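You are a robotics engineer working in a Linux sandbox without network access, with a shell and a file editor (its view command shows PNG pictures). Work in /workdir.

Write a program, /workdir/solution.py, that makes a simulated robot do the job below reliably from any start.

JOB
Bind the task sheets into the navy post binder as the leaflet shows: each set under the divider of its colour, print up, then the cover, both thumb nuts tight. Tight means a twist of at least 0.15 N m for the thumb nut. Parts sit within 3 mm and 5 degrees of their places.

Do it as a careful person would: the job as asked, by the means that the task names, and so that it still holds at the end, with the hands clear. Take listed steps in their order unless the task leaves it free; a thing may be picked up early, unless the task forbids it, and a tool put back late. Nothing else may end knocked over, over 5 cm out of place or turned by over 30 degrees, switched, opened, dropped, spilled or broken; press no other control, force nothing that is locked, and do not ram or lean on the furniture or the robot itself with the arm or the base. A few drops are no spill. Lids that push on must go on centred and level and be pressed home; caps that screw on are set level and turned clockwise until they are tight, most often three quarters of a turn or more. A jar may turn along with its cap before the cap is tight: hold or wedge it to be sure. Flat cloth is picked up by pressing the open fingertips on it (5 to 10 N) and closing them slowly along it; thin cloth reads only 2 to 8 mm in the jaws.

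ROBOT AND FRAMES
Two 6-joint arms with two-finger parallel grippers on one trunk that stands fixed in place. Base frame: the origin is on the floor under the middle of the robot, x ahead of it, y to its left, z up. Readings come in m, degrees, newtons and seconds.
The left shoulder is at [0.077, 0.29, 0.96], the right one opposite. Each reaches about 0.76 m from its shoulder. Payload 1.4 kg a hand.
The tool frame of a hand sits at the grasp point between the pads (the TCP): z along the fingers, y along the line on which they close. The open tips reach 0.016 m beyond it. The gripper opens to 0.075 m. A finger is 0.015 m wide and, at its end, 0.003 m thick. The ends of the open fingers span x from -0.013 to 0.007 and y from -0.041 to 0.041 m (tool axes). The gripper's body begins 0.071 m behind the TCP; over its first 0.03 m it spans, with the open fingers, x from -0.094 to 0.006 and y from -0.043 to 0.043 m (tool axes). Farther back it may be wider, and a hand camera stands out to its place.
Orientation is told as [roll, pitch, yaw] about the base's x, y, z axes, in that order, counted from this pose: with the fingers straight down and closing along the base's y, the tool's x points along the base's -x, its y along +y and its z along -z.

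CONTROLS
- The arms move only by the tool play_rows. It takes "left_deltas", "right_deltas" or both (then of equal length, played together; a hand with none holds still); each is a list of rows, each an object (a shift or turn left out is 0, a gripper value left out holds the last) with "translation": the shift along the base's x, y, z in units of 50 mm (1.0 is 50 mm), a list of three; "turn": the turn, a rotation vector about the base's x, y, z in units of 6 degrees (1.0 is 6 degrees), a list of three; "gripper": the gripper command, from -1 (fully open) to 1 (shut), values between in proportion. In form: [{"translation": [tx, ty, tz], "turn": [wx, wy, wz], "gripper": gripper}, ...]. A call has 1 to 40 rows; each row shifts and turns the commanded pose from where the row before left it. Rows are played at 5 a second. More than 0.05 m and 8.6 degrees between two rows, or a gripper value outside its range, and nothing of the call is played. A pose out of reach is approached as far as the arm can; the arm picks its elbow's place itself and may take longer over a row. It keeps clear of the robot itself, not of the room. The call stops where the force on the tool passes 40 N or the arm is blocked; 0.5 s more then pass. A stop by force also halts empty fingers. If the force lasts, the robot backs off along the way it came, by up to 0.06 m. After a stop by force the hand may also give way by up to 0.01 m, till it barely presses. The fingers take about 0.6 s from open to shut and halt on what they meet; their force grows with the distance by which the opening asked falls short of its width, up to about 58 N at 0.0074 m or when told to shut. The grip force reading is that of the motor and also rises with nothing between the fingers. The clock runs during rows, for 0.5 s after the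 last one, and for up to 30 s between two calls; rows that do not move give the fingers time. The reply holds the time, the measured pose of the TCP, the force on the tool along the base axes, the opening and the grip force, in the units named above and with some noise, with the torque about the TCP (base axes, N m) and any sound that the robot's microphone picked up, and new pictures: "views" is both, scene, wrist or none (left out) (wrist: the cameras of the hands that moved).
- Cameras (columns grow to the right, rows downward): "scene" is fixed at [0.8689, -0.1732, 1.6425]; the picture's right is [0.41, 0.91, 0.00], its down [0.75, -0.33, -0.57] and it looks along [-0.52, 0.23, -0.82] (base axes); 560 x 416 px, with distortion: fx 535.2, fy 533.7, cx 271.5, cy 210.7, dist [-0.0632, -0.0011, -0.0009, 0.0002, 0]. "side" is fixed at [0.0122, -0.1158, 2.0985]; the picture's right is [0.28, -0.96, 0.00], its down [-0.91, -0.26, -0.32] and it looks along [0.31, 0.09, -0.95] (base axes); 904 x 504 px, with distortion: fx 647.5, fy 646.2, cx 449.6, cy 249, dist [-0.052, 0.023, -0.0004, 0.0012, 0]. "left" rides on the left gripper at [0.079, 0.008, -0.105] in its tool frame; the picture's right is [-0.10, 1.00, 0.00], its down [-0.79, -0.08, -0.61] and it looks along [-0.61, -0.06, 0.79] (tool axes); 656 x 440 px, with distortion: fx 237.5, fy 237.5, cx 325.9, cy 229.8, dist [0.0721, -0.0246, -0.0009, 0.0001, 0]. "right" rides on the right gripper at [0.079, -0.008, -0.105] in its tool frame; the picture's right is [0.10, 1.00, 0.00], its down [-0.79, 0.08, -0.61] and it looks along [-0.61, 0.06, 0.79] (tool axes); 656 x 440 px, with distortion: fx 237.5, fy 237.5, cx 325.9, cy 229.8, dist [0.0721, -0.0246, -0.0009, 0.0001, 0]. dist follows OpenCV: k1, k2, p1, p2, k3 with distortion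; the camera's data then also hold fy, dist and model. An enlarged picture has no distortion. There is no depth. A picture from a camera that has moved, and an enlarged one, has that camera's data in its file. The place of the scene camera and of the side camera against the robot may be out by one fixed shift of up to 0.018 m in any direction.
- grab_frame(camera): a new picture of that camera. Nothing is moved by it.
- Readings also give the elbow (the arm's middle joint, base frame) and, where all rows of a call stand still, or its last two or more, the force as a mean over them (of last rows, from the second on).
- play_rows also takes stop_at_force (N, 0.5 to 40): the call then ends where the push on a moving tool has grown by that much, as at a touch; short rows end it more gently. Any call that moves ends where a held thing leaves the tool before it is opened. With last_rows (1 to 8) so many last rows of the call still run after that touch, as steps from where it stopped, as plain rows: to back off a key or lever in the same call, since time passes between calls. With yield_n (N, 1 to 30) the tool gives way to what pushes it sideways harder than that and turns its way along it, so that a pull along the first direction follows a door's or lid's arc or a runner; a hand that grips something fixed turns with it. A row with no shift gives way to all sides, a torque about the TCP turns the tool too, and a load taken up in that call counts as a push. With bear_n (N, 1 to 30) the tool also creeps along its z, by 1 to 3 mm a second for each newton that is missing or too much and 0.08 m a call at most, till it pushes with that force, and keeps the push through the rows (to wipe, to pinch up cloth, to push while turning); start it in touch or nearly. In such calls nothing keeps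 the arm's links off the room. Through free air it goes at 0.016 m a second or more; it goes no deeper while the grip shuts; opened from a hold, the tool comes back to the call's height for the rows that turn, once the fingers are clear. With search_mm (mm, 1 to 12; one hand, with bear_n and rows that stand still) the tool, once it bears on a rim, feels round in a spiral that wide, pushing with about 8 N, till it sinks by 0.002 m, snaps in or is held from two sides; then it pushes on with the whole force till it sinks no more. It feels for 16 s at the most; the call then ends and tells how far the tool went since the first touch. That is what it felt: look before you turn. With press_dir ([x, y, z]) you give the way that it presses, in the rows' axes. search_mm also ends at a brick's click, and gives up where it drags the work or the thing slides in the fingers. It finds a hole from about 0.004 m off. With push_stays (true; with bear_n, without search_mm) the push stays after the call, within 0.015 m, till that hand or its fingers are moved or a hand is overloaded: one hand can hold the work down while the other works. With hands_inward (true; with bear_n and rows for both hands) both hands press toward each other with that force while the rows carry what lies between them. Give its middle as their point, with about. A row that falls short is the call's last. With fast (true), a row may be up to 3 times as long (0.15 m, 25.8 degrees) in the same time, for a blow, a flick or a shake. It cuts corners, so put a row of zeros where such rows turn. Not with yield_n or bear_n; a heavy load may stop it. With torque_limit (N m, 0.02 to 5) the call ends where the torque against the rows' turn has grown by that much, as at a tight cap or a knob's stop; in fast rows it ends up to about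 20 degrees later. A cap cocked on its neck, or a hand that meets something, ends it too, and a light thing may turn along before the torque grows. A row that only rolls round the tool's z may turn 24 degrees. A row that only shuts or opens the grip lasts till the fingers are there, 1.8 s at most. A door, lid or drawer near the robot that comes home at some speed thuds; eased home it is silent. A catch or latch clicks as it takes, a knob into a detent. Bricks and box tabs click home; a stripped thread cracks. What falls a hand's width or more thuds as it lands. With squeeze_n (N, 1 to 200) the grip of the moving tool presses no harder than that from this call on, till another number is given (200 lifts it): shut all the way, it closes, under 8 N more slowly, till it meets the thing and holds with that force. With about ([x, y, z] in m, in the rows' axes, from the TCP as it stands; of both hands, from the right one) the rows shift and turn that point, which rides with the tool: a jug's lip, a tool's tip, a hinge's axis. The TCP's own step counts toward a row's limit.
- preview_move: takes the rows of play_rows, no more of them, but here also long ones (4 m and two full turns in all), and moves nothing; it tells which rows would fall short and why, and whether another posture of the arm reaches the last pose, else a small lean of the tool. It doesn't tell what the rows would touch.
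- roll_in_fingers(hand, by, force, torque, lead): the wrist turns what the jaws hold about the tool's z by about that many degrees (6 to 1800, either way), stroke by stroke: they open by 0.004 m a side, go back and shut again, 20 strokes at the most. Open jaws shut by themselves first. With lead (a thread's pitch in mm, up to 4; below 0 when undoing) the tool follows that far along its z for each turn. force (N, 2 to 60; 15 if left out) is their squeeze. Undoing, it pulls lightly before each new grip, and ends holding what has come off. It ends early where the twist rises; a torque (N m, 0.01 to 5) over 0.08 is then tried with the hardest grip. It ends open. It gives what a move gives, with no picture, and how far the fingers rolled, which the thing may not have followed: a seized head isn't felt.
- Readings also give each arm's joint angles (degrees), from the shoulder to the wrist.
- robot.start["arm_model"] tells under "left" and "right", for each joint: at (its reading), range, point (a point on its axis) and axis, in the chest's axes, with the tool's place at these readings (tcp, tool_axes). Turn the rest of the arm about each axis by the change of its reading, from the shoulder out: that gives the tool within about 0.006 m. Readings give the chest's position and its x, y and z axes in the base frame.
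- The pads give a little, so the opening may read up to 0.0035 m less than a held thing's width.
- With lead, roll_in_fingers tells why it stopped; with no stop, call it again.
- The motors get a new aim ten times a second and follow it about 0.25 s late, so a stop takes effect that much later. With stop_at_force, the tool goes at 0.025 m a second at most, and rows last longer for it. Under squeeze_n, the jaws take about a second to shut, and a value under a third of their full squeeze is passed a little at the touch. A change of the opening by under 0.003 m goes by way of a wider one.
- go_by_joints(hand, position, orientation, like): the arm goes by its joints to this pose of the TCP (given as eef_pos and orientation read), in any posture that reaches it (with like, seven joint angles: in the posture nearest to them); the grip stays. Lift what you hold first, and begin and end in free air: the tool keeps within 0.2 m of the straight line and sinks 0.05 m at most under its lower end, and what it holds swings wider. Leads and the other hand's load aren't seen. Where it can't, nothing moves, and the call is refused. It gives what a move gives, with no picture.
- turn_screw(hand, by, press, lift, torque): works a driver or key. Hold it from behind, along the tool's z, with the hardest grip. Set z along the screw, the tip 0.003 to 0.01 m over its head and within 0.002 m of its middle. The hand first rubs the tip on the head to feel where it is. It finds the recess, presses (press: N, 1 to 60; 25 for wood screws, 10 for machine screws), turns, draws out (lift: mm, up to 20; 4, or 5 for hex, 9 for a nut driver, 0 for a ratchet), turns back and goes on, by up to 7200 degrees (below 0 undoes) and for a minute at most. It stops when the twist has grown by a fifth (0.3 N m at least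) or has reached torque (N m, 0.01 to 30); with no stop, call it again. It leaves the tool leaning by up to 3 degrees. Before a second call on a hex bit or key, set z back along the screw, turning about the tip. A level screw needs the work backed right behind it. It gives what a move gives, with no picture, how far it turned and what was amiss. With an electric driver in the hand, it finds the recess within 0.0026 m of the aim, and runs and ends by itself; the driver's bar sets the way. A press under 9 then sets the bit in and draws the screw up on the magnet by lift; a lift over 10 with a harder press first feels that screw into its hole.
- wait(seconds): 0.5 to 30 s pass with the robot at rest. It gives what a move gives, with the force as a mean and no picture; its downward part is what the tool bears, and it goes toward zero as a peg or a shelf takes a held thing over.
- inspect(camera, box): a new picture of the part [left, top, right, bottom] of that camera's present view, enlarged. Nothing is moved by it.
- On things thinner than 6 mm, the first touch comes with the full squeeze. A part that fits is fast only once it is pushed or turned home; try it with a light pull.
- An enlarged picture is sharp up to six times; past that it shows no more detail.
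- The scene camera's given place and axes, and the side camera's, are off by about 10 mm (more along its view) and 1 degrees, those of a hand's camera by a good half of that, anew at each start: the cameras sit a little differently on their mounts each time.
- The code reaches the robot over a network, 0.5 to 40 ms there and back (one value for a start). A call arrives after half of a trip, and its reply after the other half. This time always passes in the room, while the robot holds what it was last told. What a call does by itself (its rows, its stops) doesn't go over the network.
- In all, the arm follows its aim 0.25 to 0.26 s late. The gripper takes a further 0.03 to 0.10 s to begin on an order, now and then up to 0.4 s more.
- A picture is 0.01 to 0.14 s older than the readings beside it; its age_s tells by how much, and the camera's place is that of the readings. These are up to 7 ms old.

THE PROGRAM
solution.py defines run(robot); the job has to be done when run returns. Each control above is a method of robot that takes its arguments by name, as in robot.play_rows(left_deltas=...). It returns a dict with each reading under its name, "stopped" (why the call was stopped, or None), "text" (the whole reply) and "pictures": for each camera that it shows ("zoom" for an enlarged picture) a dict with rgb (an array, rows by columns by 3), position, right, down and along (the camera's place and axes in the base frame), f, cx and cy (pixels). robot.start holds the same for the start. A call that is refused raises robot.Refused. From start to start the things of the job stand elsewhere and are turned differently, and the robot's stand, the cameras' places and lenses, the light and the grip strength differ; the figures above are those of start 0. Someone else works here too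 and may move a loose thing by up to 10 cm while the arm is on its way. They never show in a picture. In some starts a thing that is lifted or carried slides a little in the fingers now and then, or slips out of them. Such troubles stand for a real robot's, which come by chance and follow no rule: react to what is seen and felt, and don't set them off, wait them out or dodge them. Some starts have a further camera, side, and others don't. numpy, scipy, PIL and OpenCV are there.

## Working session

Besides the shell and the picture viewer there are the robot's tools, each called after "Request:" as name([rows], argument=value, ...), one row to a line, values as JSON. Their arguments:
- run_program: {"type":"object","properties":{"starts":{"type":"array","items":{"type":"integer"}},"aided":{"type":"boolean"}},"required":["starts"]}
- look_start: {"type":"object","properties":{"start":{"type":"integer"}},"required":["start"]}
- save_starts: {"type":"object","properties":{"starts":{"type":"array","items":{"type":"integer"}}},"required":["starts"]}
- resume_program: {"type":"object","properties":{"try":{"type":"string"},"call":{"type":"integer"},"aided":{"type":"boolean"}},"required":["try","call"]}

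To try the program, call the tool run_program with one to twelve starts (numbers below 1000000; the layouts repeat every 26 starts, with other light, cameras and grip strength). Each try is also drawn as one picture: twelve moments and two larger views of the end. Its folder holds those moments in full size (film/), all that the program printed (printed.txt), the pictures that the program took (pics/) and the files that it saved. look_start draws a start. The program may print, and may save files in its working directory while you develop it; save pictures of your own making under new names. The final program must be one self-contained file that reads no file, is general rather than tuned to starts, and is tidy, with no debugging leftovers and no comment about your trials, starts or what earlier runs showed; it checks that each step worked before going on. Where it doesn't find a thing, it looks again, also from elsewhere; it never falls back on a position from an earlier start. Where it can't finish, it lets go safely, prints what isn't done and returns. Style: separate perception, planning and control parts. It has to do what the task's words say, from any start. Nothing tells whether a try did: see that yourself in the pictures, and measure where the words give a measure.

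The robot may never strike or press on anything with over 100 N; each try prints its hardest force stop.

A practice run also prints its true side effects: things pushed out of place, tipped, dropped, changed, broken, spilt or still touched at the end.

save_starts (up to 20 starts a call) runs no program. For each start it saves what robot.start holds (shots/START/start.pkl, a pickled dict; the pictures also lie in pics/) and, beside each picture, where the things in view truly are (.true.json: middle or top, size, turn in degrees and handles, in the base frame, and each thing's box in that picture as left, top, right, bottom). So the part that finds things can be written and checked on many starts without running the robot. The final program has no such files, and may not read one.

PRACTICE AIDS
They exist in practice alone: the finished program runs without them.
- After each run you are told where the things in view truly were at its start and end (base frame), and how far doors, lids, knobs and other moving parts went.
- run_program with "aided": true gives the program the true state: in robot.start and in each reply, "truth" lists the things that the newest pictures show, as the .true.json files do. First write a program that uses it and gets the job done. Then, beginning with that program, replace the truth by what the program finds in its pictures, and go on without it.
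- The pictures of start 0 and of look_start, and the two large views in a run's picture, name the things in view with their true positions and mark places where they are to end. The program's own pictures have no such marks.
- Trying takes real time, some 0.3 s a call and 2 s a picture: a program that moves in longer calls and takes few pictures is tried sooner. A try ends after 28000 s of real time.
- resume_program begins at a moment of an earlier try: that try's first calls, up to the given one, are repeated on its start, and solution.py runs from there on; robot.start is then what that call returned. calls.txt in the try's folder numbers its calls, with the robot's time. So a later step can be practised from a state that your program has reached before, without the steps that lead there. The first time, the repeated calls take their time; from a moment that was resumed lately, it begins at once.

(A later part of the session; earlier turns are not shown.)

Request:
run_program(starts=[112,113,114,115,116,117,118,119,120,121,122,123])

```text
start 112: the program ran to its end; ended at 929 s after 642 calls; force stops 0; side effects: none; picture: runs/020_start112/film.png
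truly, at the start (base frame, m): navy post binder middle [0.462, 0.224, 0.767], turned 178.0 degrees; yellow task sheet set middle [0.47, -0.173, 0.83], turned -90.0 degrees; yellow divider middle [0.47, -0.265, 0.837], turned 90.0 degrees; pink task sheet set middle [0.47, -0.235, 0.83], turned -90.0 degrees; pink divider middle [0.47, -0.079, 0.837], turned 90.0 degrees; blue task sheet set middle [0.47, -0.111, 0.83], turned -90.0 degrees; blue divider middle [0.47, -0.203, 0.837], turned 90.0 degrees; navy binder cover middle [0.47, -0.142, 0.841], turned -90.0 degrees; thumb nut middle [0.578, 0.0, 0.757], turned -48.0 degrees; thumb nut middle [0.56, -0.359, 0.757], turned -91.0 degrees; desk sorter middle [0.47, -0.15, 0.776], turned -90.0 degrees; binder leaflet middle [0.715, 0.106, 0.883], turned -89.0 degrees; highlighter cap middle [0.609, -0.411, 0.759], turned 178.0 degrees
truly, at the end (base frame, m): navy post binder middle [0.451, 0.391, 0.767], turned -108.0 degrees; yellow task sheet set middle [0.452, 0.396, 0.756], turned -108.0 degrees; yellow divider middle [0.45, 0.389, 0.759], turned -108.0 degrees; pink task sheet set middle [0.452, 0.396, 0.763], turned -108.0 degrees; pink divider middle [0.451, 0.389, 0.766], turned -108.0 degrees; blue task sheet set middle [0.453, 0.396, 0.769], turned -108.0 degrees; blue divider middle [0.45, 0.389, 0.772], turned -108.0 degrees; navy binder cover middle [0.452, 0.391, 0.775], turned -108.0 degrees; thumb nut middle [0.434, 0.467, 0.783], turned 9.0 degrees; thumb nut middle [0.51, 0.442, 0.783], turned -55.0 degrees; desk sorter middle [0.47, -0.15, 0.776], turned -90.0 degrees; highlighter cap middle [0.609, -0.411, 0.759], turned 178.0 degrees; highlighter middle [0.612, -0.363, 0.759], turned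 177.0 degrees
truly, parts that move: stapler arm turns from 0 (shut) to 9 (open) degrees: -0 at the start, -0 to -0 on the way, -0 at the end
The binder is complete.
calls 642 clock 928.7

start 113: the program ran to its end; ended at 362 s after 286 calls; force stops 0; side effects: none; picture: runs/020_start113/film.png
truly, at the start (base frame, m): navy post binder middle [0.416, 0.25, 0.767], turned 126.0 degrees; yellow task sheet set middle [0.403, -0.122, 0.83], turned -99.0 degrees; yellow divider middle [0.4, -0.213, 0.837], turned 88.0 degrees; pink task sheet set middle [0.401, -0.184, 0.83], turned -99.0 degrees; pink divider middle [0.406, -0.027, 0.837], turned 88.0 degrees; blue task sheet set middle [0.405, -0.06, 0.83], turned -99.0 degrees; blue divider middle [0.402, -0.151, 0.837], turned 88.0 degrees; navy binder cover middle [0.404, -0.091, 0.841], turned -99.0 degrees; thumb nut middle [0.298, 0.04, 0.76], turned 20.0 degrees; thumb nut middle [0.417, 0.018, 0.763], turned -106.0 degrees; desk sorter middle [0.404, -0.099, 0.776], turned -92.0 degrees; highlighter cap middle [0.559, -0.361, 0.759], turned 178.0 degrees; highlighter middle [0.562, -0.313, 0.759], turned 177.0 degrees; binder leaflet middle [0.68, 0.155, 0.883], turned -90.0 degrees; marker pen cap middle [0.604, -0.351, 0.759], turned 2.0 degrees; marker pen middle [0.602, -0.303, 0.759], turned 3.0 degrees
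truly, at the end (base frame, m): navy post binder middle [0.436, 0.383, 0.767], turned -105.0 degrees; yellow task sheet set middle [0.437, 0.387, 0.756], turned -105.0 degrees; yellow divider middle [0.435, 0.38, 0.759], turned -105.0 degrees; pink task sheet set middle [0.437, 0.387, 0.763], turned -105.0 degrees; pink divider middle [0.435, 0.38, 0.766], turned -105.0 degrees; blue task sheet set middle [0.437, 0.387, 0.769], turned -105.0 degrees; blue divider middle [0.444, 0.357, 0.772], turned -103.0 degrees; navy binder cover middle [0.404, -0.091, 0.841], turned -92.0 degrees; thumb nut middle [0.298, 0.041, 0.76], turned 20.0 degrees; thumb nut middle [0.417, 0.018, 0.763], turned -106.0 degrees; desk sorter middle [0.404, -0.099, 0.776], turned -92.0 degrees; glue stick cap middle [0.59, -0.14, 0.831], turned -90.0 degrees; glue stick middle [0.59, -0.14, 0.793], turned -90.0 degrees; highlighter middle [0.562, -0.313, 0.759], turned 177.0 degrees; marker pen middle [0.602, -0.303, 0.759], turned 3.0 degrees; highlighter cap middle [0.559, -0.361, 0.759], turned 178.0 degrees
Trying again: the blue divider is not seen in the hand.
Trying again: the binder is not to be found.
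Trying again: the blue divider does not go onto the posts.
Trying again: the blue divider slipped out of the fingers.
RuntimeError: the blue divider is lost
calls 286 clock 362.0

start 114: the program ran to its end; ended at 803 s after 511 calls; force stops 0; side effects: none; picture: runs/020_start114/film.png
truly, at the start (base frame, m): navy post binder middle [0.459, 0.339, 0.767], turned -112.0 degrees; yellow task sheet set middle [0.473, -0.025, 0.83], turned -97.0 degrees; yellow divider middle [0.474, -0.116, 0.837], turned 91.0 degrees; pink task sheet set middle [0.474, -0.087, 0.83], turned -97.0 degrees; pink divider middle [0.472, 0.07, 0.837], turned 91.0 degrees; blue task sheet set middle [0.472, 0.037, 0.83], turned -97.0 degrees; blue divider middle [0.474, -0.054, 0.837], turned 91.0 degrees; navy binder cover middle [0.473, 0.006, 0.841], turned -96.0 degrees; thumb nut middle [0.431, 0.116, 0.763], turned -111.0 degrees; thumb nut middle [0.517, 0.148, 0.757], turned -7.0 degrees; desk sorter middle [0.473, -0.002, 0.776], turned -89.0 degrees; highlighter cap middle [0.609, -0.261, 0.759], turned 178.0 degrees; highlighter middle [0.612, -0.213, 0.759], turned 177.0 degrees; marker pen cap middle [0.654, -0.251, 0.759], turned 2.0 degrees
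truly, at the end (base frame, m): navy post binder middle [0.459, 0.346, 0.767], turned -113.0 degrees; yellow task sheet set middle [0.461, 0.35, 0.756], turned -113.0 degrees; yellow divider middle [0.458, 0.344, 0.759], turned -113.0 degrees; pink task sheet set middle [0.461, 0.35, 0.763], turned -113.0 degrees; pink divider middle [0.458, 0.344, 0.766], turned -113.0 degrees; blue task sheet set middle [0.461, 0.35, 0.769], turned -113.0 degrees; blue divider middle [0.458, 0.344, 0.772], turned -113.0 degrees; navy binder cover middle [0.459, 0.346, 0.775], turned -113.0 degrees; thumb nut middle [0.523, 0.392, 0.783], turned -20.0 degrees; thumb nut middle [0.449, 0.424, 0.783], turned 122.0 degrees
truly, parts that move: stapler arm turns from 0 (shut) to 9 (open) degrees: -0 at the start, -0 to -0 on the way, -0 at the end
Trying again: the pink divider does not go onto the posts.
The binder is complete.
calls 511 clock 802.8

start 115: the program ran to its end; ended at 398 s after 300 calls; force stops 0; side effects: none; picture: runs/020_start115/film.png
truly, at the start (base frame, m): navy post binder middle [0.446, 0.109, 0.767], turned 82.0 degrees; yellow task sheet set middle [0.459, -0.24, 0.83], turned -77.0 degrees; yellow divider middle [0.461, -0.332, 0.837], turned 92.0 degrees; pink task sheet set middle [0.461, -0.302, 0.83], turned -77.0 degrees; pink divider middle [0.456, -0.146, 0.837], turned 92.0 degrees; blue task sheet set middle [0.457, -0.178, 0.83], turned -77.0 degrees; blue divider middle [0.46, -0.27, 0.837], turned 92.0 degrees; navy binder cover middle [0.458, -0.209, 0.841], turned -78.0 degrees; thumb nut middle [0.517, -0.106, 0.763], turned 75.0 degrees; thumb nut middle [0.491, -0.038, 0.757], turned -104.0 degrees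; desk sorter middle [0.458, -0.217, 0.776], turned -88.0 degrees; highlighter cap middle [0.609, -0.461, 0.759], turned 178.0 degrees; binder leaflet middle [0.688, 0.06, 0.883], turned -89.0 degrees
truly, at the end (base frame, m): navy post binder middle [0.467, 0.374, 0.767], turned -86.0 degrees; yellow task sheet set middle [0.466, 0.379, 0.756], turned -86.0 degrees; yellow divider middle [0.467, 0.372, 0.759], turned -86.0 degrees; pink task sheet set middle [0.466, 0.379, 0.763], turned -86.0 degrees; pink divider middle [0.467, 0.372, 0.766], turned -86.0 degrees; blue task sheet set middle [0.466, 0.379, 0.769], turned -86.0 degrees; blue divider middle [0.467, 0.372, 0.772], turned -86.0 degrees; navy binder cover middle [0.467, 0.374, 0.775], turned -86.0 degrees; thumb nut middle [0.517, -0.106, 0.763], turned 75.0 degrees; thumb nut middle [0.502, 0.444, 0.788], turned 174.0 degrees; desk sorter middle [0.458, -0.217, 0.776], turned -88.0 degrees; highlighter cap middle [0.609, -0.461, 0.759], turned 178.0 degrees; highlighter middle [0.612, -0.413, 0.759], turned 177.0 degrees; glue stick cap middle [0.64, -0.24, 0.831], turned -90.0 degrees
truly, parts that move: stapler arm turns from 0 (shut) to 9 (open) degrees: -0 at the start, -0 to -0 on the way, -0 at the end
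Trying again: the left hand has no room to turn the thumb nut.
Trying again: the left hand has no room to turn the thumb nut.
Trying again: the left hand has no room to turn the thumb nut.
Trying again: the left hand has no room to turn the thumb nut.
Trying again: the left hand has no room to turn the thumb nut.
Stopped: the left hand has no room to turn the thumb nut.
Not done: the nut of post 1 is not tight; the nut of post 2 is not tight.
calls 300 clock 397.9

start 116: the program ran to its end; ended at 852 s after 524 calls; force stops 0; side effects: none; picture: runs/020_start116/film.png
truly, at the start (base frame, m): navy post binder middle [0.46, 0.259, 0.767], turned -165.0 degrees; yellow task sheet set middle [0.463, -0.084, 0.83], turned -102.0 degrees; yellow divider middle [0.456, -0.176, 0.837], turned 86.0 degrees; pink task sheet set middle [0.458, -0.146, 0.83], turned -102.0 degrees; pink divider middle [0.47, 0.01, 0.837], turned 86.0 degrees; blue task sheet set middle [0.467, -0.022, 0.83], turned -102.0 degrees; blue divider middle [0.46, -0.114, 0.837], turned 86.0 degrees; navy binder cover middle [0.465, -0.053, 0.841], turned -101.0 degrees; thumb nut middle [0.392, 0.074, 0.763], turned -17.0 degrees; thumb nut middle [0.581, 0.069, 0.76], turned -114.0 degrees; desk sorter middle [0.464, -0.061, 0.776], turned -94.0 degrees; binder leaflet middle [0.72, 0.204, 0.883], turned -89.0 degrees; highlighter cap middle [0.609, -0.311, 0.759], turned 178.0 degrees
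truly, at the end (base frame, m): navy post binder middle [0.463, 0.377, 0.767], turned -110.0 degrees; yellow task sheet set middle [0.464, 0.381, 0.756], turned -110.0 degrees; yellow divider middle [0.462, 0.374, 0.759], turned -110.0 degrees; pink task sheet set middle [0.464, 0.381, 0.763], turned -110.0 degrees; pink divider middle [0.462, 0.375, 0.766], turned -110.0 degrees; navy binder cover middle [0.463, 0.377, 0.775], turned -110.0 degrees; thumb nut middle [0.524, 0.426, 0.783], turned -51.0 degrees; thumb nut middle [0.582, 0.068, 0.76], turned -109.0 degrees; highlighter cap middle [0.609, -0.311, 0.759], turned 178.0 degrees
truly, parts that move: stapler arm turns from 0 (shut) to 9 (open) degrees: -0 at the start, -0 to -0 on the way, -0 at the end
Trying again: no loose thumb nut is to be found within reach.
Trying again: no loose thumb nut is to be found within reach.
Trying again: no loose thumb nut is to be found within reach.
Trying again: no loose thumb nut is to be found within reach.
Trying again: no loose thumb nut is to be found within reach.
Stopped: no loose thumb nut is to be found within reach.
Not done: the nut of post 1 is not tight.
calls 524 clock 851.5

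start 117: the program ran to its end; ended at 410 s after 325 calls; force stops 0; side effects: binder cover is still touched; binder it divider is still touched; picture: runs/020_start117/film.png
truly, at the start (base frame, m): navy post binder middle [0.435, 0.371, 0.767], turned 163.0 degrees; yellow task sheet set middle [0.442, -0.009, 0.83], turned -93.0 degrees; yellow divider middle [0.445, -0.1, 0.837], turned 91.0 degrees; pink task sheet set middle [0.444, -0.07, 0.83], turned -93.0 degrees; pink divider middle [0.44, 0.086, 0.837], turned 91.0 degrees; blue task sheet set middle [0.441, 0.053, 0.83], turned -93.0 degrees; blue divider middle [0.443, -0.038, 0.837], turned 91.0 degrees; navy binder cover middle [0.442, 0.022, 0.841], turned -92.0 degrees; thumb nut middle [0.417, 0.145, 0.763], turned 177.0 degrees; thumb nut middle [0.347, 0.192, 0.757], turned -15.0 degrees; highlighter cap middle [0.559, -0.261, 0.759], turned 178.0 degrees; highlighter middle [0.562, -0.213, 0.759], turned 177.0 degrees; desk sorter middle [0.442, 0.014, 0.776], turned -89.0 degrees; marker pen cap middle [0.604, -0.251, 0.759], turned 2.0 degrees; binder leaflet middle [0.68, 0.255, 0.883], turned -90.0 degrees; marker pen middle [0.602, -0.203, 0.759], turned 3.0 degrees
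truly, at the end (base frame, m): navy post binder middle [0.404, 0.417, 0.767], turned -104.0 degrees; yellow task sheet set middle [0.405, 0.421, 0.756], turned -104.0 degrees; yellow divider middle [0.403, 0.415, 0.759], turned -104.0 degrees; pink task sheet set middle [0.405, 0.421, 0.763], turned -104.0 degrees; pink divider middle [0.403, 0.415, 0.766], turned -104.0 degrees; blue task sheet set middle [0.405, 0.421, 0.769], turned -104.0 degrees; blue divider middle [0.393, 0.188, 0.868], turned -101.0 degrees; navy binder cover middle [0.444, 0.008, 0.842], turned -73.0 degrees; thumb nut middle [0.41, 0.132, 0.763], turned 180.0 degrees; thumb nut middle [0.347, 0.192, 0.757], turned -15.0 degrees; desk sorter middle [0.443, 0.002, 0.776], turned -85.0 degrees; glue stick cap middle [0.59, -0.04, 0.831], turned -90.0 degrees; glue stick middle [0.59, -0.04, 0.793], turned -90.0 degrees; binder leaflet middle [0.68, 0.255, 0.883], turned -90.0 degrees; highlighter middle [0.562, -0.213, 0.759], turned 177.0 degrees; marker pen middle [0.602, -0.203, 0.759], turned 3.0 degrees
Trying again: the blue divider does not go onto the posts.
Trying again: the blue divider does not go onto the posts.
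Trying again: a pose is out of the right arm's reach.
Trying again: the right arm did not get through: it fell short.
Trying again: no free way for the arm.
Stopped: no free way for the arm.
Not done: the blue divider is not bound; the navy binder cover is not bound; the nut of post 1 is not tight; the nut of post 2 is not tight.
calls 325 clock 410.1

start 118: the program ran to its end; ended at 817 s after 526 calls; force stops 0; side effects: none; picture: runs/020_start118/film.png
truly, at the start (base frame, m): navy post binder middle [0.433, 0.225, 0.767], turned -176.0 degrees; yellow task sheet set middle [0.415, -0.198, 0.83], turned -94.0 degrees; yellow divider middle [0.408, -0.289, 0.837], turned 86.0 degrees; pink task sheet set middle [0.411, -0.26, 0.83], turned -94.0 degrees; pink divider middle [0.423, -0.104, 0.837], turned 86.0 degrees; blue task sheet set middle [0.42, -0.136, 0.83], turned -94.0 degrees; blue divider middle [0.413, -0.227, 0.837], turned 86.0 degrees; navy binder cover middle [0.418, -0.167, 0.841], turned -94.0 degrees; thumb nut middle [0.366, 0.027, 0.757], turned 175.0 degrees; thumb nut middle [0.466, 0.06, 0.757], turned -177.0 degrees; binder leaflet middle [0.669, 0.104, 0.883], turned -89.0 degrees; highlighter cap middle [0.559, -0.411, 0.759], turned 178.0 degrees; desk sorter middle [0.417, -0.175, 0.776], turned -94.0 degrees; highlighter middle [0.562, -0.363, 0.759], turned 177.0 degrees; marker pen cap middle [0.604, -0.401, 0.759], turned 2.0 degrees; marker pen middle [0.602, -0.353, 0.759], turned 3.0 degrees
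truly, at the end (base frame, m): navy post binder middle [0.421, 0.399, 0.767], turned -93.0 degrees; yellow task sheet set middle [0.42, 0.403, 0.756], turned -93.0 degrees; yellow divider middle [0.42, 0.396, 0.759], turned -93.0 degrees; pink task sheet set middle [0.42, 0.403, 0.763], turned -93.0 degrees; pink divider middle [0.42, 0.396, 0.766], turned -93.0 degrees; navy binder cover middle [0.42, 0.398, 0.775], turned -93.0 degrees; thumb nut middle [0.385, 0.468, 0.783], turned -124.0 degrees; thumb nut middle [0.465, 0.463, 0.783], turned -131.0 degrees; desk sorter middle [0.417, -0.175, 0.776], turned -94.0 degrees; highlighter cap middle [0.559, -0.411, 0.759], turned 178.0 degrees; highlighter middle [0.562, -0.363, 0.759], turned 177.0 degrees; marker pen cap middle [0.604, -0.401, 0.759], turned 2.0 degrees; marker pen middle [0.602, -0.353, 0.759], turned 3.0 degrees; glue stick cap middle [0.59, -0.19, 0.831], turned -90.0 degrees; glue stick middle [0.59, -0.19, 0.793], turned -90.0 degrees
truly, parts that move: stapler arm turns from 0 (shut) to 9 (open) degrees: -0 at the start, -0 to -0 on the way, -0 at the end
The binder is complete.
calls 526 clock 816.9

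start 119: the program ran to its end; ended at 109 s after 75 calls; force stops 0; side effects: binder admin set is still touched; picture: runs/020_start119/film.png
truly, at the start (base frame, m): navy post binder middle [0.47, 0.106, 0.767], turned -106.0 degrees; yellow task sheet set middle [0.47, -0.223, 0.83], turned -90.0 degrees; yellow divider middle [0.47, -0.315, 0.837], turned 90.0 degrees; pink task sheet set middle [0.47, -0.285, 0.83], turned -90.0 degrees; pink divider middle [0.47, -0.129, 0.837], turned 90.0 degrees; blue task sheet set middle [0.47, -0.161, 0.83], turned -90.0 degrees; blue divider middle [0.47, -0.253, 0.837], turned 90.0 degrees; navy binder cover middle [0.47, -0.192, 0.841], turned -90.0 degrees; thumb nut middle [0.447, -0.38, 0.757], turned -134.0 degrees; thumb nut middle [0.421, -0.044, 0.757], turned 28.0 degrees; desk sorter middle [0.47, -0.2, 0.776], turned -90.0 degrees; glue stick cap middle [0.64, -0.24, 0.831], turned -90.0 degrees; highlighter middle [0.612, -0.413, 0.759], turned 177.0 degrees; glue stick middle [0.64, -0.24, 0.793], turned -90.0 degrees; highlighter cap middle [0.609, -0.461, 0.759], turned 178.0 degrees; marker pen middle [0.652, -0.403, 0.759], turned 3.0 degrees
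truly, at the end (base frame, m): navy post binder middle [0.464, 0.353, 0.767], turned -107.0 degrees; yellow task sheet set middle [0.275, -0.427, 0.95], turned 1.0 degrees; yellow divider middle [0.47, -0.315, 0.837], turned 90.0 degrees; pink task sheet set middle [0.47, -0.285, 0.83], turned -90.0 degrees; pink divider middle [0.47, -0.129, 0.837], turned 90.0 degrees; blue task sheet set middle [0.47, -0.161, 0.83], turned -90.0 degrees; blue divider middle [0.47, -0.253, 0.837], turned 90.0 degrees; navy binder cover middle [0.47, -0.192, 0.841], turned -90.0 degrees; thumb nut middle [0.447, -0.38, 0.757], turned -134.0 degrees; thumb nut middle [0.421, -0.044, 0.757], turned 28.0 degrees; desk sorter middle [0.47, -0.2, 0.776], turned -90.0 degrees; highlighter cap middle [0.609, -0.461, 0.759], turned 178.0 degrees; highlighter middle [0.612, -0.413, 0.759], turned 177.0 degrees
Trying again: the yellow task sheet set is not seen in the hand.
Trying again: the yellow task sheet set is not seen in the hand.
Trying again: the yellow task sheet set is not seen in the hand.
Trying again: the yellow task sheet set is not seen in the hand.
Trying again: the yellow task sheet set is not seen in the hand.
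Stopped: the yellow task sheet set is not seen in the hand.
Not done: the yellow task sheet set is not bound; the yellow divider is not bound; the pink task sheet set is not bound; the pink divider is not bound; the blue task sheet set is not bound; the blue divider is not bound; the navy binder cover is not bound; the nut of post 1 is not tight; the nut of post 2 is not tight.
calls 75 clock 108.6

start 120: the program ran to its end; ended at 603 s after 387 calls; force stops 0; side effects: none; picture: runs/020_start120/film.png
truly, at the start (base frame, m): navy post binder middle [0.508, 0.15, 0.767], turned -166.0 degrees; yellow task sheet set middle [0.47, -0.223, 0.83], turned -90.0 degrees; yellow divider middle [0.47, -0.315, 0.837], turned 90.0 degrees; pink task sheet set middle [0.47, -0.285, 0.83], turned -90.0 degrees; pink divider middle [0.47, -0.129, 0.837], turned 90.0 degrees; blue task sheet set middle [0.47, -0.161, 0.83], turned -90.0 degrees; blue divider middle [0.47, -0.253, 0.837], turned 90.0 degrees; navy binder cover middle [0.47, -0.192, 0.841], turned -90.0 degrees; thumb nut middle [0.498, -0.027, 0.757], turned -5.0 degrees; thumb nut middle [0.354, 0.028, 0.757], turned -162.0 degrees; desk sorter middle [0.47, -0.2, 0.776], turned -90.0 degrees; binder leaflet middle [0.73, 0.055, 0.883], turned -90.0 degrees; highlighter cap middle [0.609, -0.461, 0.759], turned 178.0 degrees; highlighter middle [0.612, -0.413, 0.759], turned 177.0 degrees
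truly, at the end (base frame, m): navy post binder middle [0.487, 0.389, 0.767], turned -106.0 degrees; yellow task sheet set middle [0.488, 0.394, 0.756], turned -106.0 degrees; yellow divider middle [0.486, 0.387, 0.759], turned -106.0 degrees; pink task sheet set middle [0.488, 0.395, 0.763], turned -106.0 degrees; pink divider middle [0.487, 0.388, 0.766], turned -105.0 degrees; blue task sheet set middle [0.488, 0.395, 0.769], turned -105.0 degrees; blue divider middle [0.487, 0.388, 0.772], turned -105.0 degrees; navy binder cover middle [0.487, 0.39, 0.775], turned -106.0 degrees; thumb nut middle [0.544, 0.443, 0.783], turned 76.0 degrees; thumb nut middle [0.354, 0.028, 0.757], turned -162.0 degrees; number 7 TASK UPDATE-labelled sheet middle [0.842, 0.434, 0.752], its own corners [[0.697, 0.543, 0.751], [0.691, 0.333, 0.751], [0.988, 0.325, 0.751], [0.994, 0.535, 0.752]], 100% lying open; number 2 ADMIN-labelled sheet middle [0.842, 0.452, 0.75], its own corners [[0.703, 0.57, 0.75], [0.685, 0.361, 0.75], [0.981, 0.335, 0.75], [0.999, 0.544, 0.75]], 100% lying open; number 5 HR-labelled sheet middle [0.874, 0.431, 0.751], its own corners [[0.744, 0.558, 0.751], [0.711, 0.35, 0.75], [1.004, 0.304, 0.751], [1.037, 0.511, 0.751]], 100% lying open; number 13 HR-labelled sheet middle [0.877, 0.437, 0.753], its own corners [[0.705, 0.494, 0.752], [0.766, 0.293, 0.75], [1.05, 0.38, 0.751], [0.989, 0.58, 0.753]], 100% lying open; number 6 IT-labelled sheet middle [0.877, 0.5, 0.751], its own corners [[0.715, 0.583, 0.75], [0.744, 0.375, 0.751], [1.038, 0.416, 0.751], [1.009, 0.624, 0.751]], 100% lying open; number 1 ADMIN-labelled sheet middle [0.885, 0.5, 0.75], its own corners [[0.706, 0.532, 0.75], [0.795, 0.342, 0.75], [1.064, 0.467, 0.75], [0.975, 0.658, 0.75]],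 100% lying open
truly, parts that move: stapler arm turns from 0 (shut) to 9 (open) degrees: -0 at the start, -0 to -0 on the way, -0 at the end
Trying again: a pose is out of the left arm's reach.
Trying again: a pose is out of the left arm's reach.
Trying again: a pose is out of the left arm's reach.
Trying again: a pose is out of the left arm's reach.
Trying again: a pose is out of the left arm's reach.
Stopped: a pose is out of the left arm's reach.
Not done: the nut of post 1 is not tight.
calls 387 clock 602.9

start 121: the program ran to its end; ended at 860 s after 563 calls; force stops 0; side effects: none; picture: runs/020_start121/film.png
truly, at the start (base frame, m): navy post binder middle [0.455, 0.327, 0.767], turned 163.0 degrees; yellow task sheet set middle [0.47, -0.073, 0.83], turned -90.0 degrees; yellow divider middle [0.47, -0.165, 0.837], turned 90.0 degrees; pink task sheet set middle [0.47, -0.135, 0.83], turned -90.0 degrees; pink divider middle [0.47, 0.021, 0.837], turned 90.0 degrees; blue task sheet set middle [0.47, -0.011, 0.83], turned -90.0 degrees; blue divider middle [0.47, -0.103, 0.837], turned 90.0 degrees; navy binder cover middle [0.47, -0.042, 0.841], turned -90.0 degrees; thumb nut middle [0.515, 0.128, 0.757], turned -142.0 degrees; thumb nut middle [0.371, 0.123, 0.757], turned 133.0 degrees; desk sorter middle [0.47, -0.05, 0.776], turned -90.0 degrees; highlighter cap middle [0.609, -0.311, 0.759], turned 178.0 degrees; highlighter middle [0.612, -0.263, 0.759], turned 177.0 degrees; marker pen cap middle [0.654, -0.301, 0.759], turned 2.0 degrees
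truly, at the end (base frame, m): navy post binder middle [0.474, 0.404, 0.767], turned -121.0 degrees; yellow task sheet set middle [0.477, 0.409, 0.756], turned -121.0 degrees; yellow divider middle [0.473, 0.402, 0.759], turned -121.0 degrees; pink task sheet set middle [0.477, 0.408, 0.763], turned -121.0 degrees; pink divider middle [0.473, 0.402, 0.766], turned -121.0 degrees; blue task sheet set middle [0.477, 0.408, 0.769], turned -121.0 degrees; blue divider middle [0.473, 0.402, 0.772], turned -121.0 degrees; navy binder cover middle [0.474, 0.404, 0.775], turned -121.0 degrees; thumb nut middle [0.543, 0.44, 0.783], turned -101.0 degrees; thumb nut middle [0.474, 0.482, 0.783], turned -175.0 degrees; highlighter cap middle [0.609, -0.311, 0.759], turned 178.0 degrees
truly, parts that move: stapler arm turns from 0 (shut) to 9 (open) degrees: -0 at the start, -0 to -0 on the way, -0 at the end
The binder is complete.
calls 563 clock 859.7

start 122: the program ran to its end; ended at 1005 s after 652 calls; force stops 0; side effects: none; picture: runs/020_start122/film.png
truly, at the start (base frame, m): navy post binder middle [0.489, 0.169, 0.767], turned 13.0 degrees; yellow task sheet set middle [0.47, -0.173, 0.83], turned -88.0 degrees; yellow divider middle [0.47, -0.265, 0.837], turned 90.0 degrees; pink task sheet set middle [0.47, -0.235, 0.83], turned -88.0 degrees; pink divider middle [0.47, -0.079, 0.837], turned 90.0 degrees; blue task sheet set middle [0.47, -0.111, 0.83], turned -88.0 degrees; blue divider middle [0.47, -0.203, 0.837], turned 90.0 degrees; navy binder cover middle [0.47, -0.142, 0.841], turned -88.0 degrees; thumb nut middle [0.564, -0.006, 0.759], turned -31.0 degrees; thumb nut middle [0.418, -0.322, 0.757], turned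 -140.0 degrees; desk sorter middle [0.47, -0.15, 0.776], turned -90.0 degrees; binder leaflet middle [0.721, 0.11, 0.883], turned -91.0 degrees; highlighter cap middle [0.609, -0.411, 0.759], turned 178.0 degrees; glue stick cap middle [0.64, -0.19, 0.831], turned -90.0 degrees
truly, at the end (base frame, m): navy post binder middle [0.46, 0.407, 0.767], turned -91.0 degrees; yellow task sheet set middle [0.459, 0.412, 0.756], turned -91.0 degrees; yellow divider middle [0.459, 0.405, 0.759], turned -91.0 degrees; pink task sheet set middle [0.459, 0.412, 0.763], turned -91.0 degrees; pink divider middle [0.459, 0.405, 0.766], turned -91.0 degrees; navy binder cover middle [0.458, 0.407, 0.775], turned -92.0 degrees; thumb nut middle [0.501, 0.473, 0.783], turned -11.0 degrees; thumb nut middle [0.421, 0.475, 0.783], turned -101.0 degrees; desk sorter middle [0.466, -0.158, 0.776], turned -88.0 degrees; highlighter cap middle [0.609, -0.411, 0.759], turned 178.0 degrees; highlighter middle [0.612, -0.363, 0.759], turned 177.0 degrees; marker pen cap middle [0.654, -0.401, 0.759], turned 2.0 degrees; marker pen middle [0.652, -0.353, 0.759], turned 3.0 degrees
truly, parts that move: stapler arm turns from 0 (shut) to 9 (open) degrees: -0 at the start, -0 to -0 on the way, -0 at the end
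Trying again: the navy binder cover slipped out of the fingers.
Trying again: the thumb nut is not seen in the hand.
Trying again: the thumb nut is not seen in the hand.
Trying again: the thumb nut is not seen in the hand.
The binder is complete.
calls 652 clock 1004.6

start 123: the program ran to its end; ended at 208 s after 153 calls; force stops 0; side effects: none; picture: runs/020_start123/film.png
truly, at the start (base frame, m): navy post binder middle [0.446, 0.17, 0.767], turned 175.0 degrees; yellow task sheet set middle [0.47, -0.173, 0.83], turned -84.0 degrees; yellow divider middle [0.47, -0.265, 0.837], turned 90.0 degrees; pink task sheet set middle [0.47, -0.235, 0.83], turned -84.0 degrees; pink divider middle [0.47, -0.079, 0.837], turned 90.0 degrees; blue task sheet set middle [0.47, -0.111, 0.83], turned -84.0 degrees; blue divider middle [0.47, -0.203, 0.837], turned 90.0 degrees; navy binder cover middle [0.47, -0.142, 0.841], turned -85.0 degrees; thumb nut middle [0.565, -0.005, 0.758], turned -140.0 degrees; thumb nut middle [0.395, -0.331, 0.757], turned 23.0 degrees; desk sorter middle [0.47, -0.15, 0.776], turned -90.0 degrees; binder leaflet middle [0.714, 0.111, 0.883], turned -91.0 degrees; highlighter cap middle [0.609, -0.411, 0.759], turned 178.0 degrees; highlighter middle [0.612, -0.363, 0.759], turned 177.0 degrees
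truly, at the end (base frame, m): navy post binder middle [0.46, 0.366, 0.767], turned -108.0 degrees; yellow task sheet set middle [0.46, 0.37, 0.756], turned -108.0 degrees; yellow divider middle [0.458, 0.364, 0.759], turned -108.0 degrees; pink task sheet set middle [0.46, 0.37, 0.763], turned -108.0 degrees; pink divider middle [0.478, 0.076, 0.751], turned -82.0 degrees; blue task sheet set middle [0.47, -0.111, 0.83], turned -71.0 degrees; blue divider middle [0.47, -0.203, 0.837], turned 90.0 degrees; navy binder cover middle [0.47, -0.142, 0.841], turned -73.0 degrees; thumb nut middle [0.565, -0.005, 0.758], turned -140.0 degrees; thumb nut middle [0.395, -0.331, 0.757], turned 23.0 degrees; desk sorter middle [0.47, -0.15, 0.776], turned -90.0 degrees; glue stick cap middle [0.64, -0.19, 0.831], turned -90.0 degrees; glue stick middle [0.64, -0.19, 0.793], turned -90.0 degrees; binder leaflet middle [0.714, 0.111, 0.883], turned -91.0 degrees; highlighter middle [0.612, -0.363, 0.759], turned 177.0 degrees; number 7 TASK UPDATE-labelled sheet middle [0.842, 0.484, 0.752], its own corners [[0.697, 0.593, 0.751], [0.691, 0.383, 0.751], [0.988, 0.375, 0.751], [0.994, 0.585, 0.752]], 100% lying open
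Trying again: the pink divider slipped out of the fingers.
RuntimeError: the pink divider is lost
calls 153 clock 208.0
```

```bash
cd /workdir; ls; ls dev dev/src; wc -l dev/src/*; ls runs | tail -30
```

```text
dev
out
pics
runs
shots
solution.py
start0
dev:
__pycache__
b1.py
b2.py
b3.py
bench.py
build.py
ctl0.py
dbg.py
e1.py
e2.py
e3.py
ed.py
hook.py
k.py
kin0.py
lib0.py
m.py
mos.py
o1.py
sfm.py
sfm2.py
sheet.py
sol.py
src
src_v1
summ.py
t.py
t2.py
t_short.py

dev/src:
00_head.py
10_kin.py
20_est.py
30_vision.py
40_search.py
45_eyes.py
50_plan.py
55_task.py
60_ctl.py
70_job.py
   195 dev/src/00_head.py
   133 dev/src/10_kin.py
   204 dev/src/20_est.py
   343 dev/src/30_vision.py
   140 dev/src/40_search.py
   198 dev/src/45_eyes.py
   128 dev/src/50_plan.py
   201 dev/src/55_task.py
   119 dev/src/60_ctl.py
   529 dev/src/70_job.py
  2190 total
014_start2
015_start2
016_start2
017_start2
018_start27
018_start30
019_start100
019_start101
019_start102
019_start103
019_start104
019_start105
019_start106
019_start107
019_start108
019_start109
019_start110
019_start111
020_start112
020_start113
020_start114
020_start115
020_start116
020_start117
020_start118
020_start119
020_start120
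020_start121
020_start122
020_start123
```

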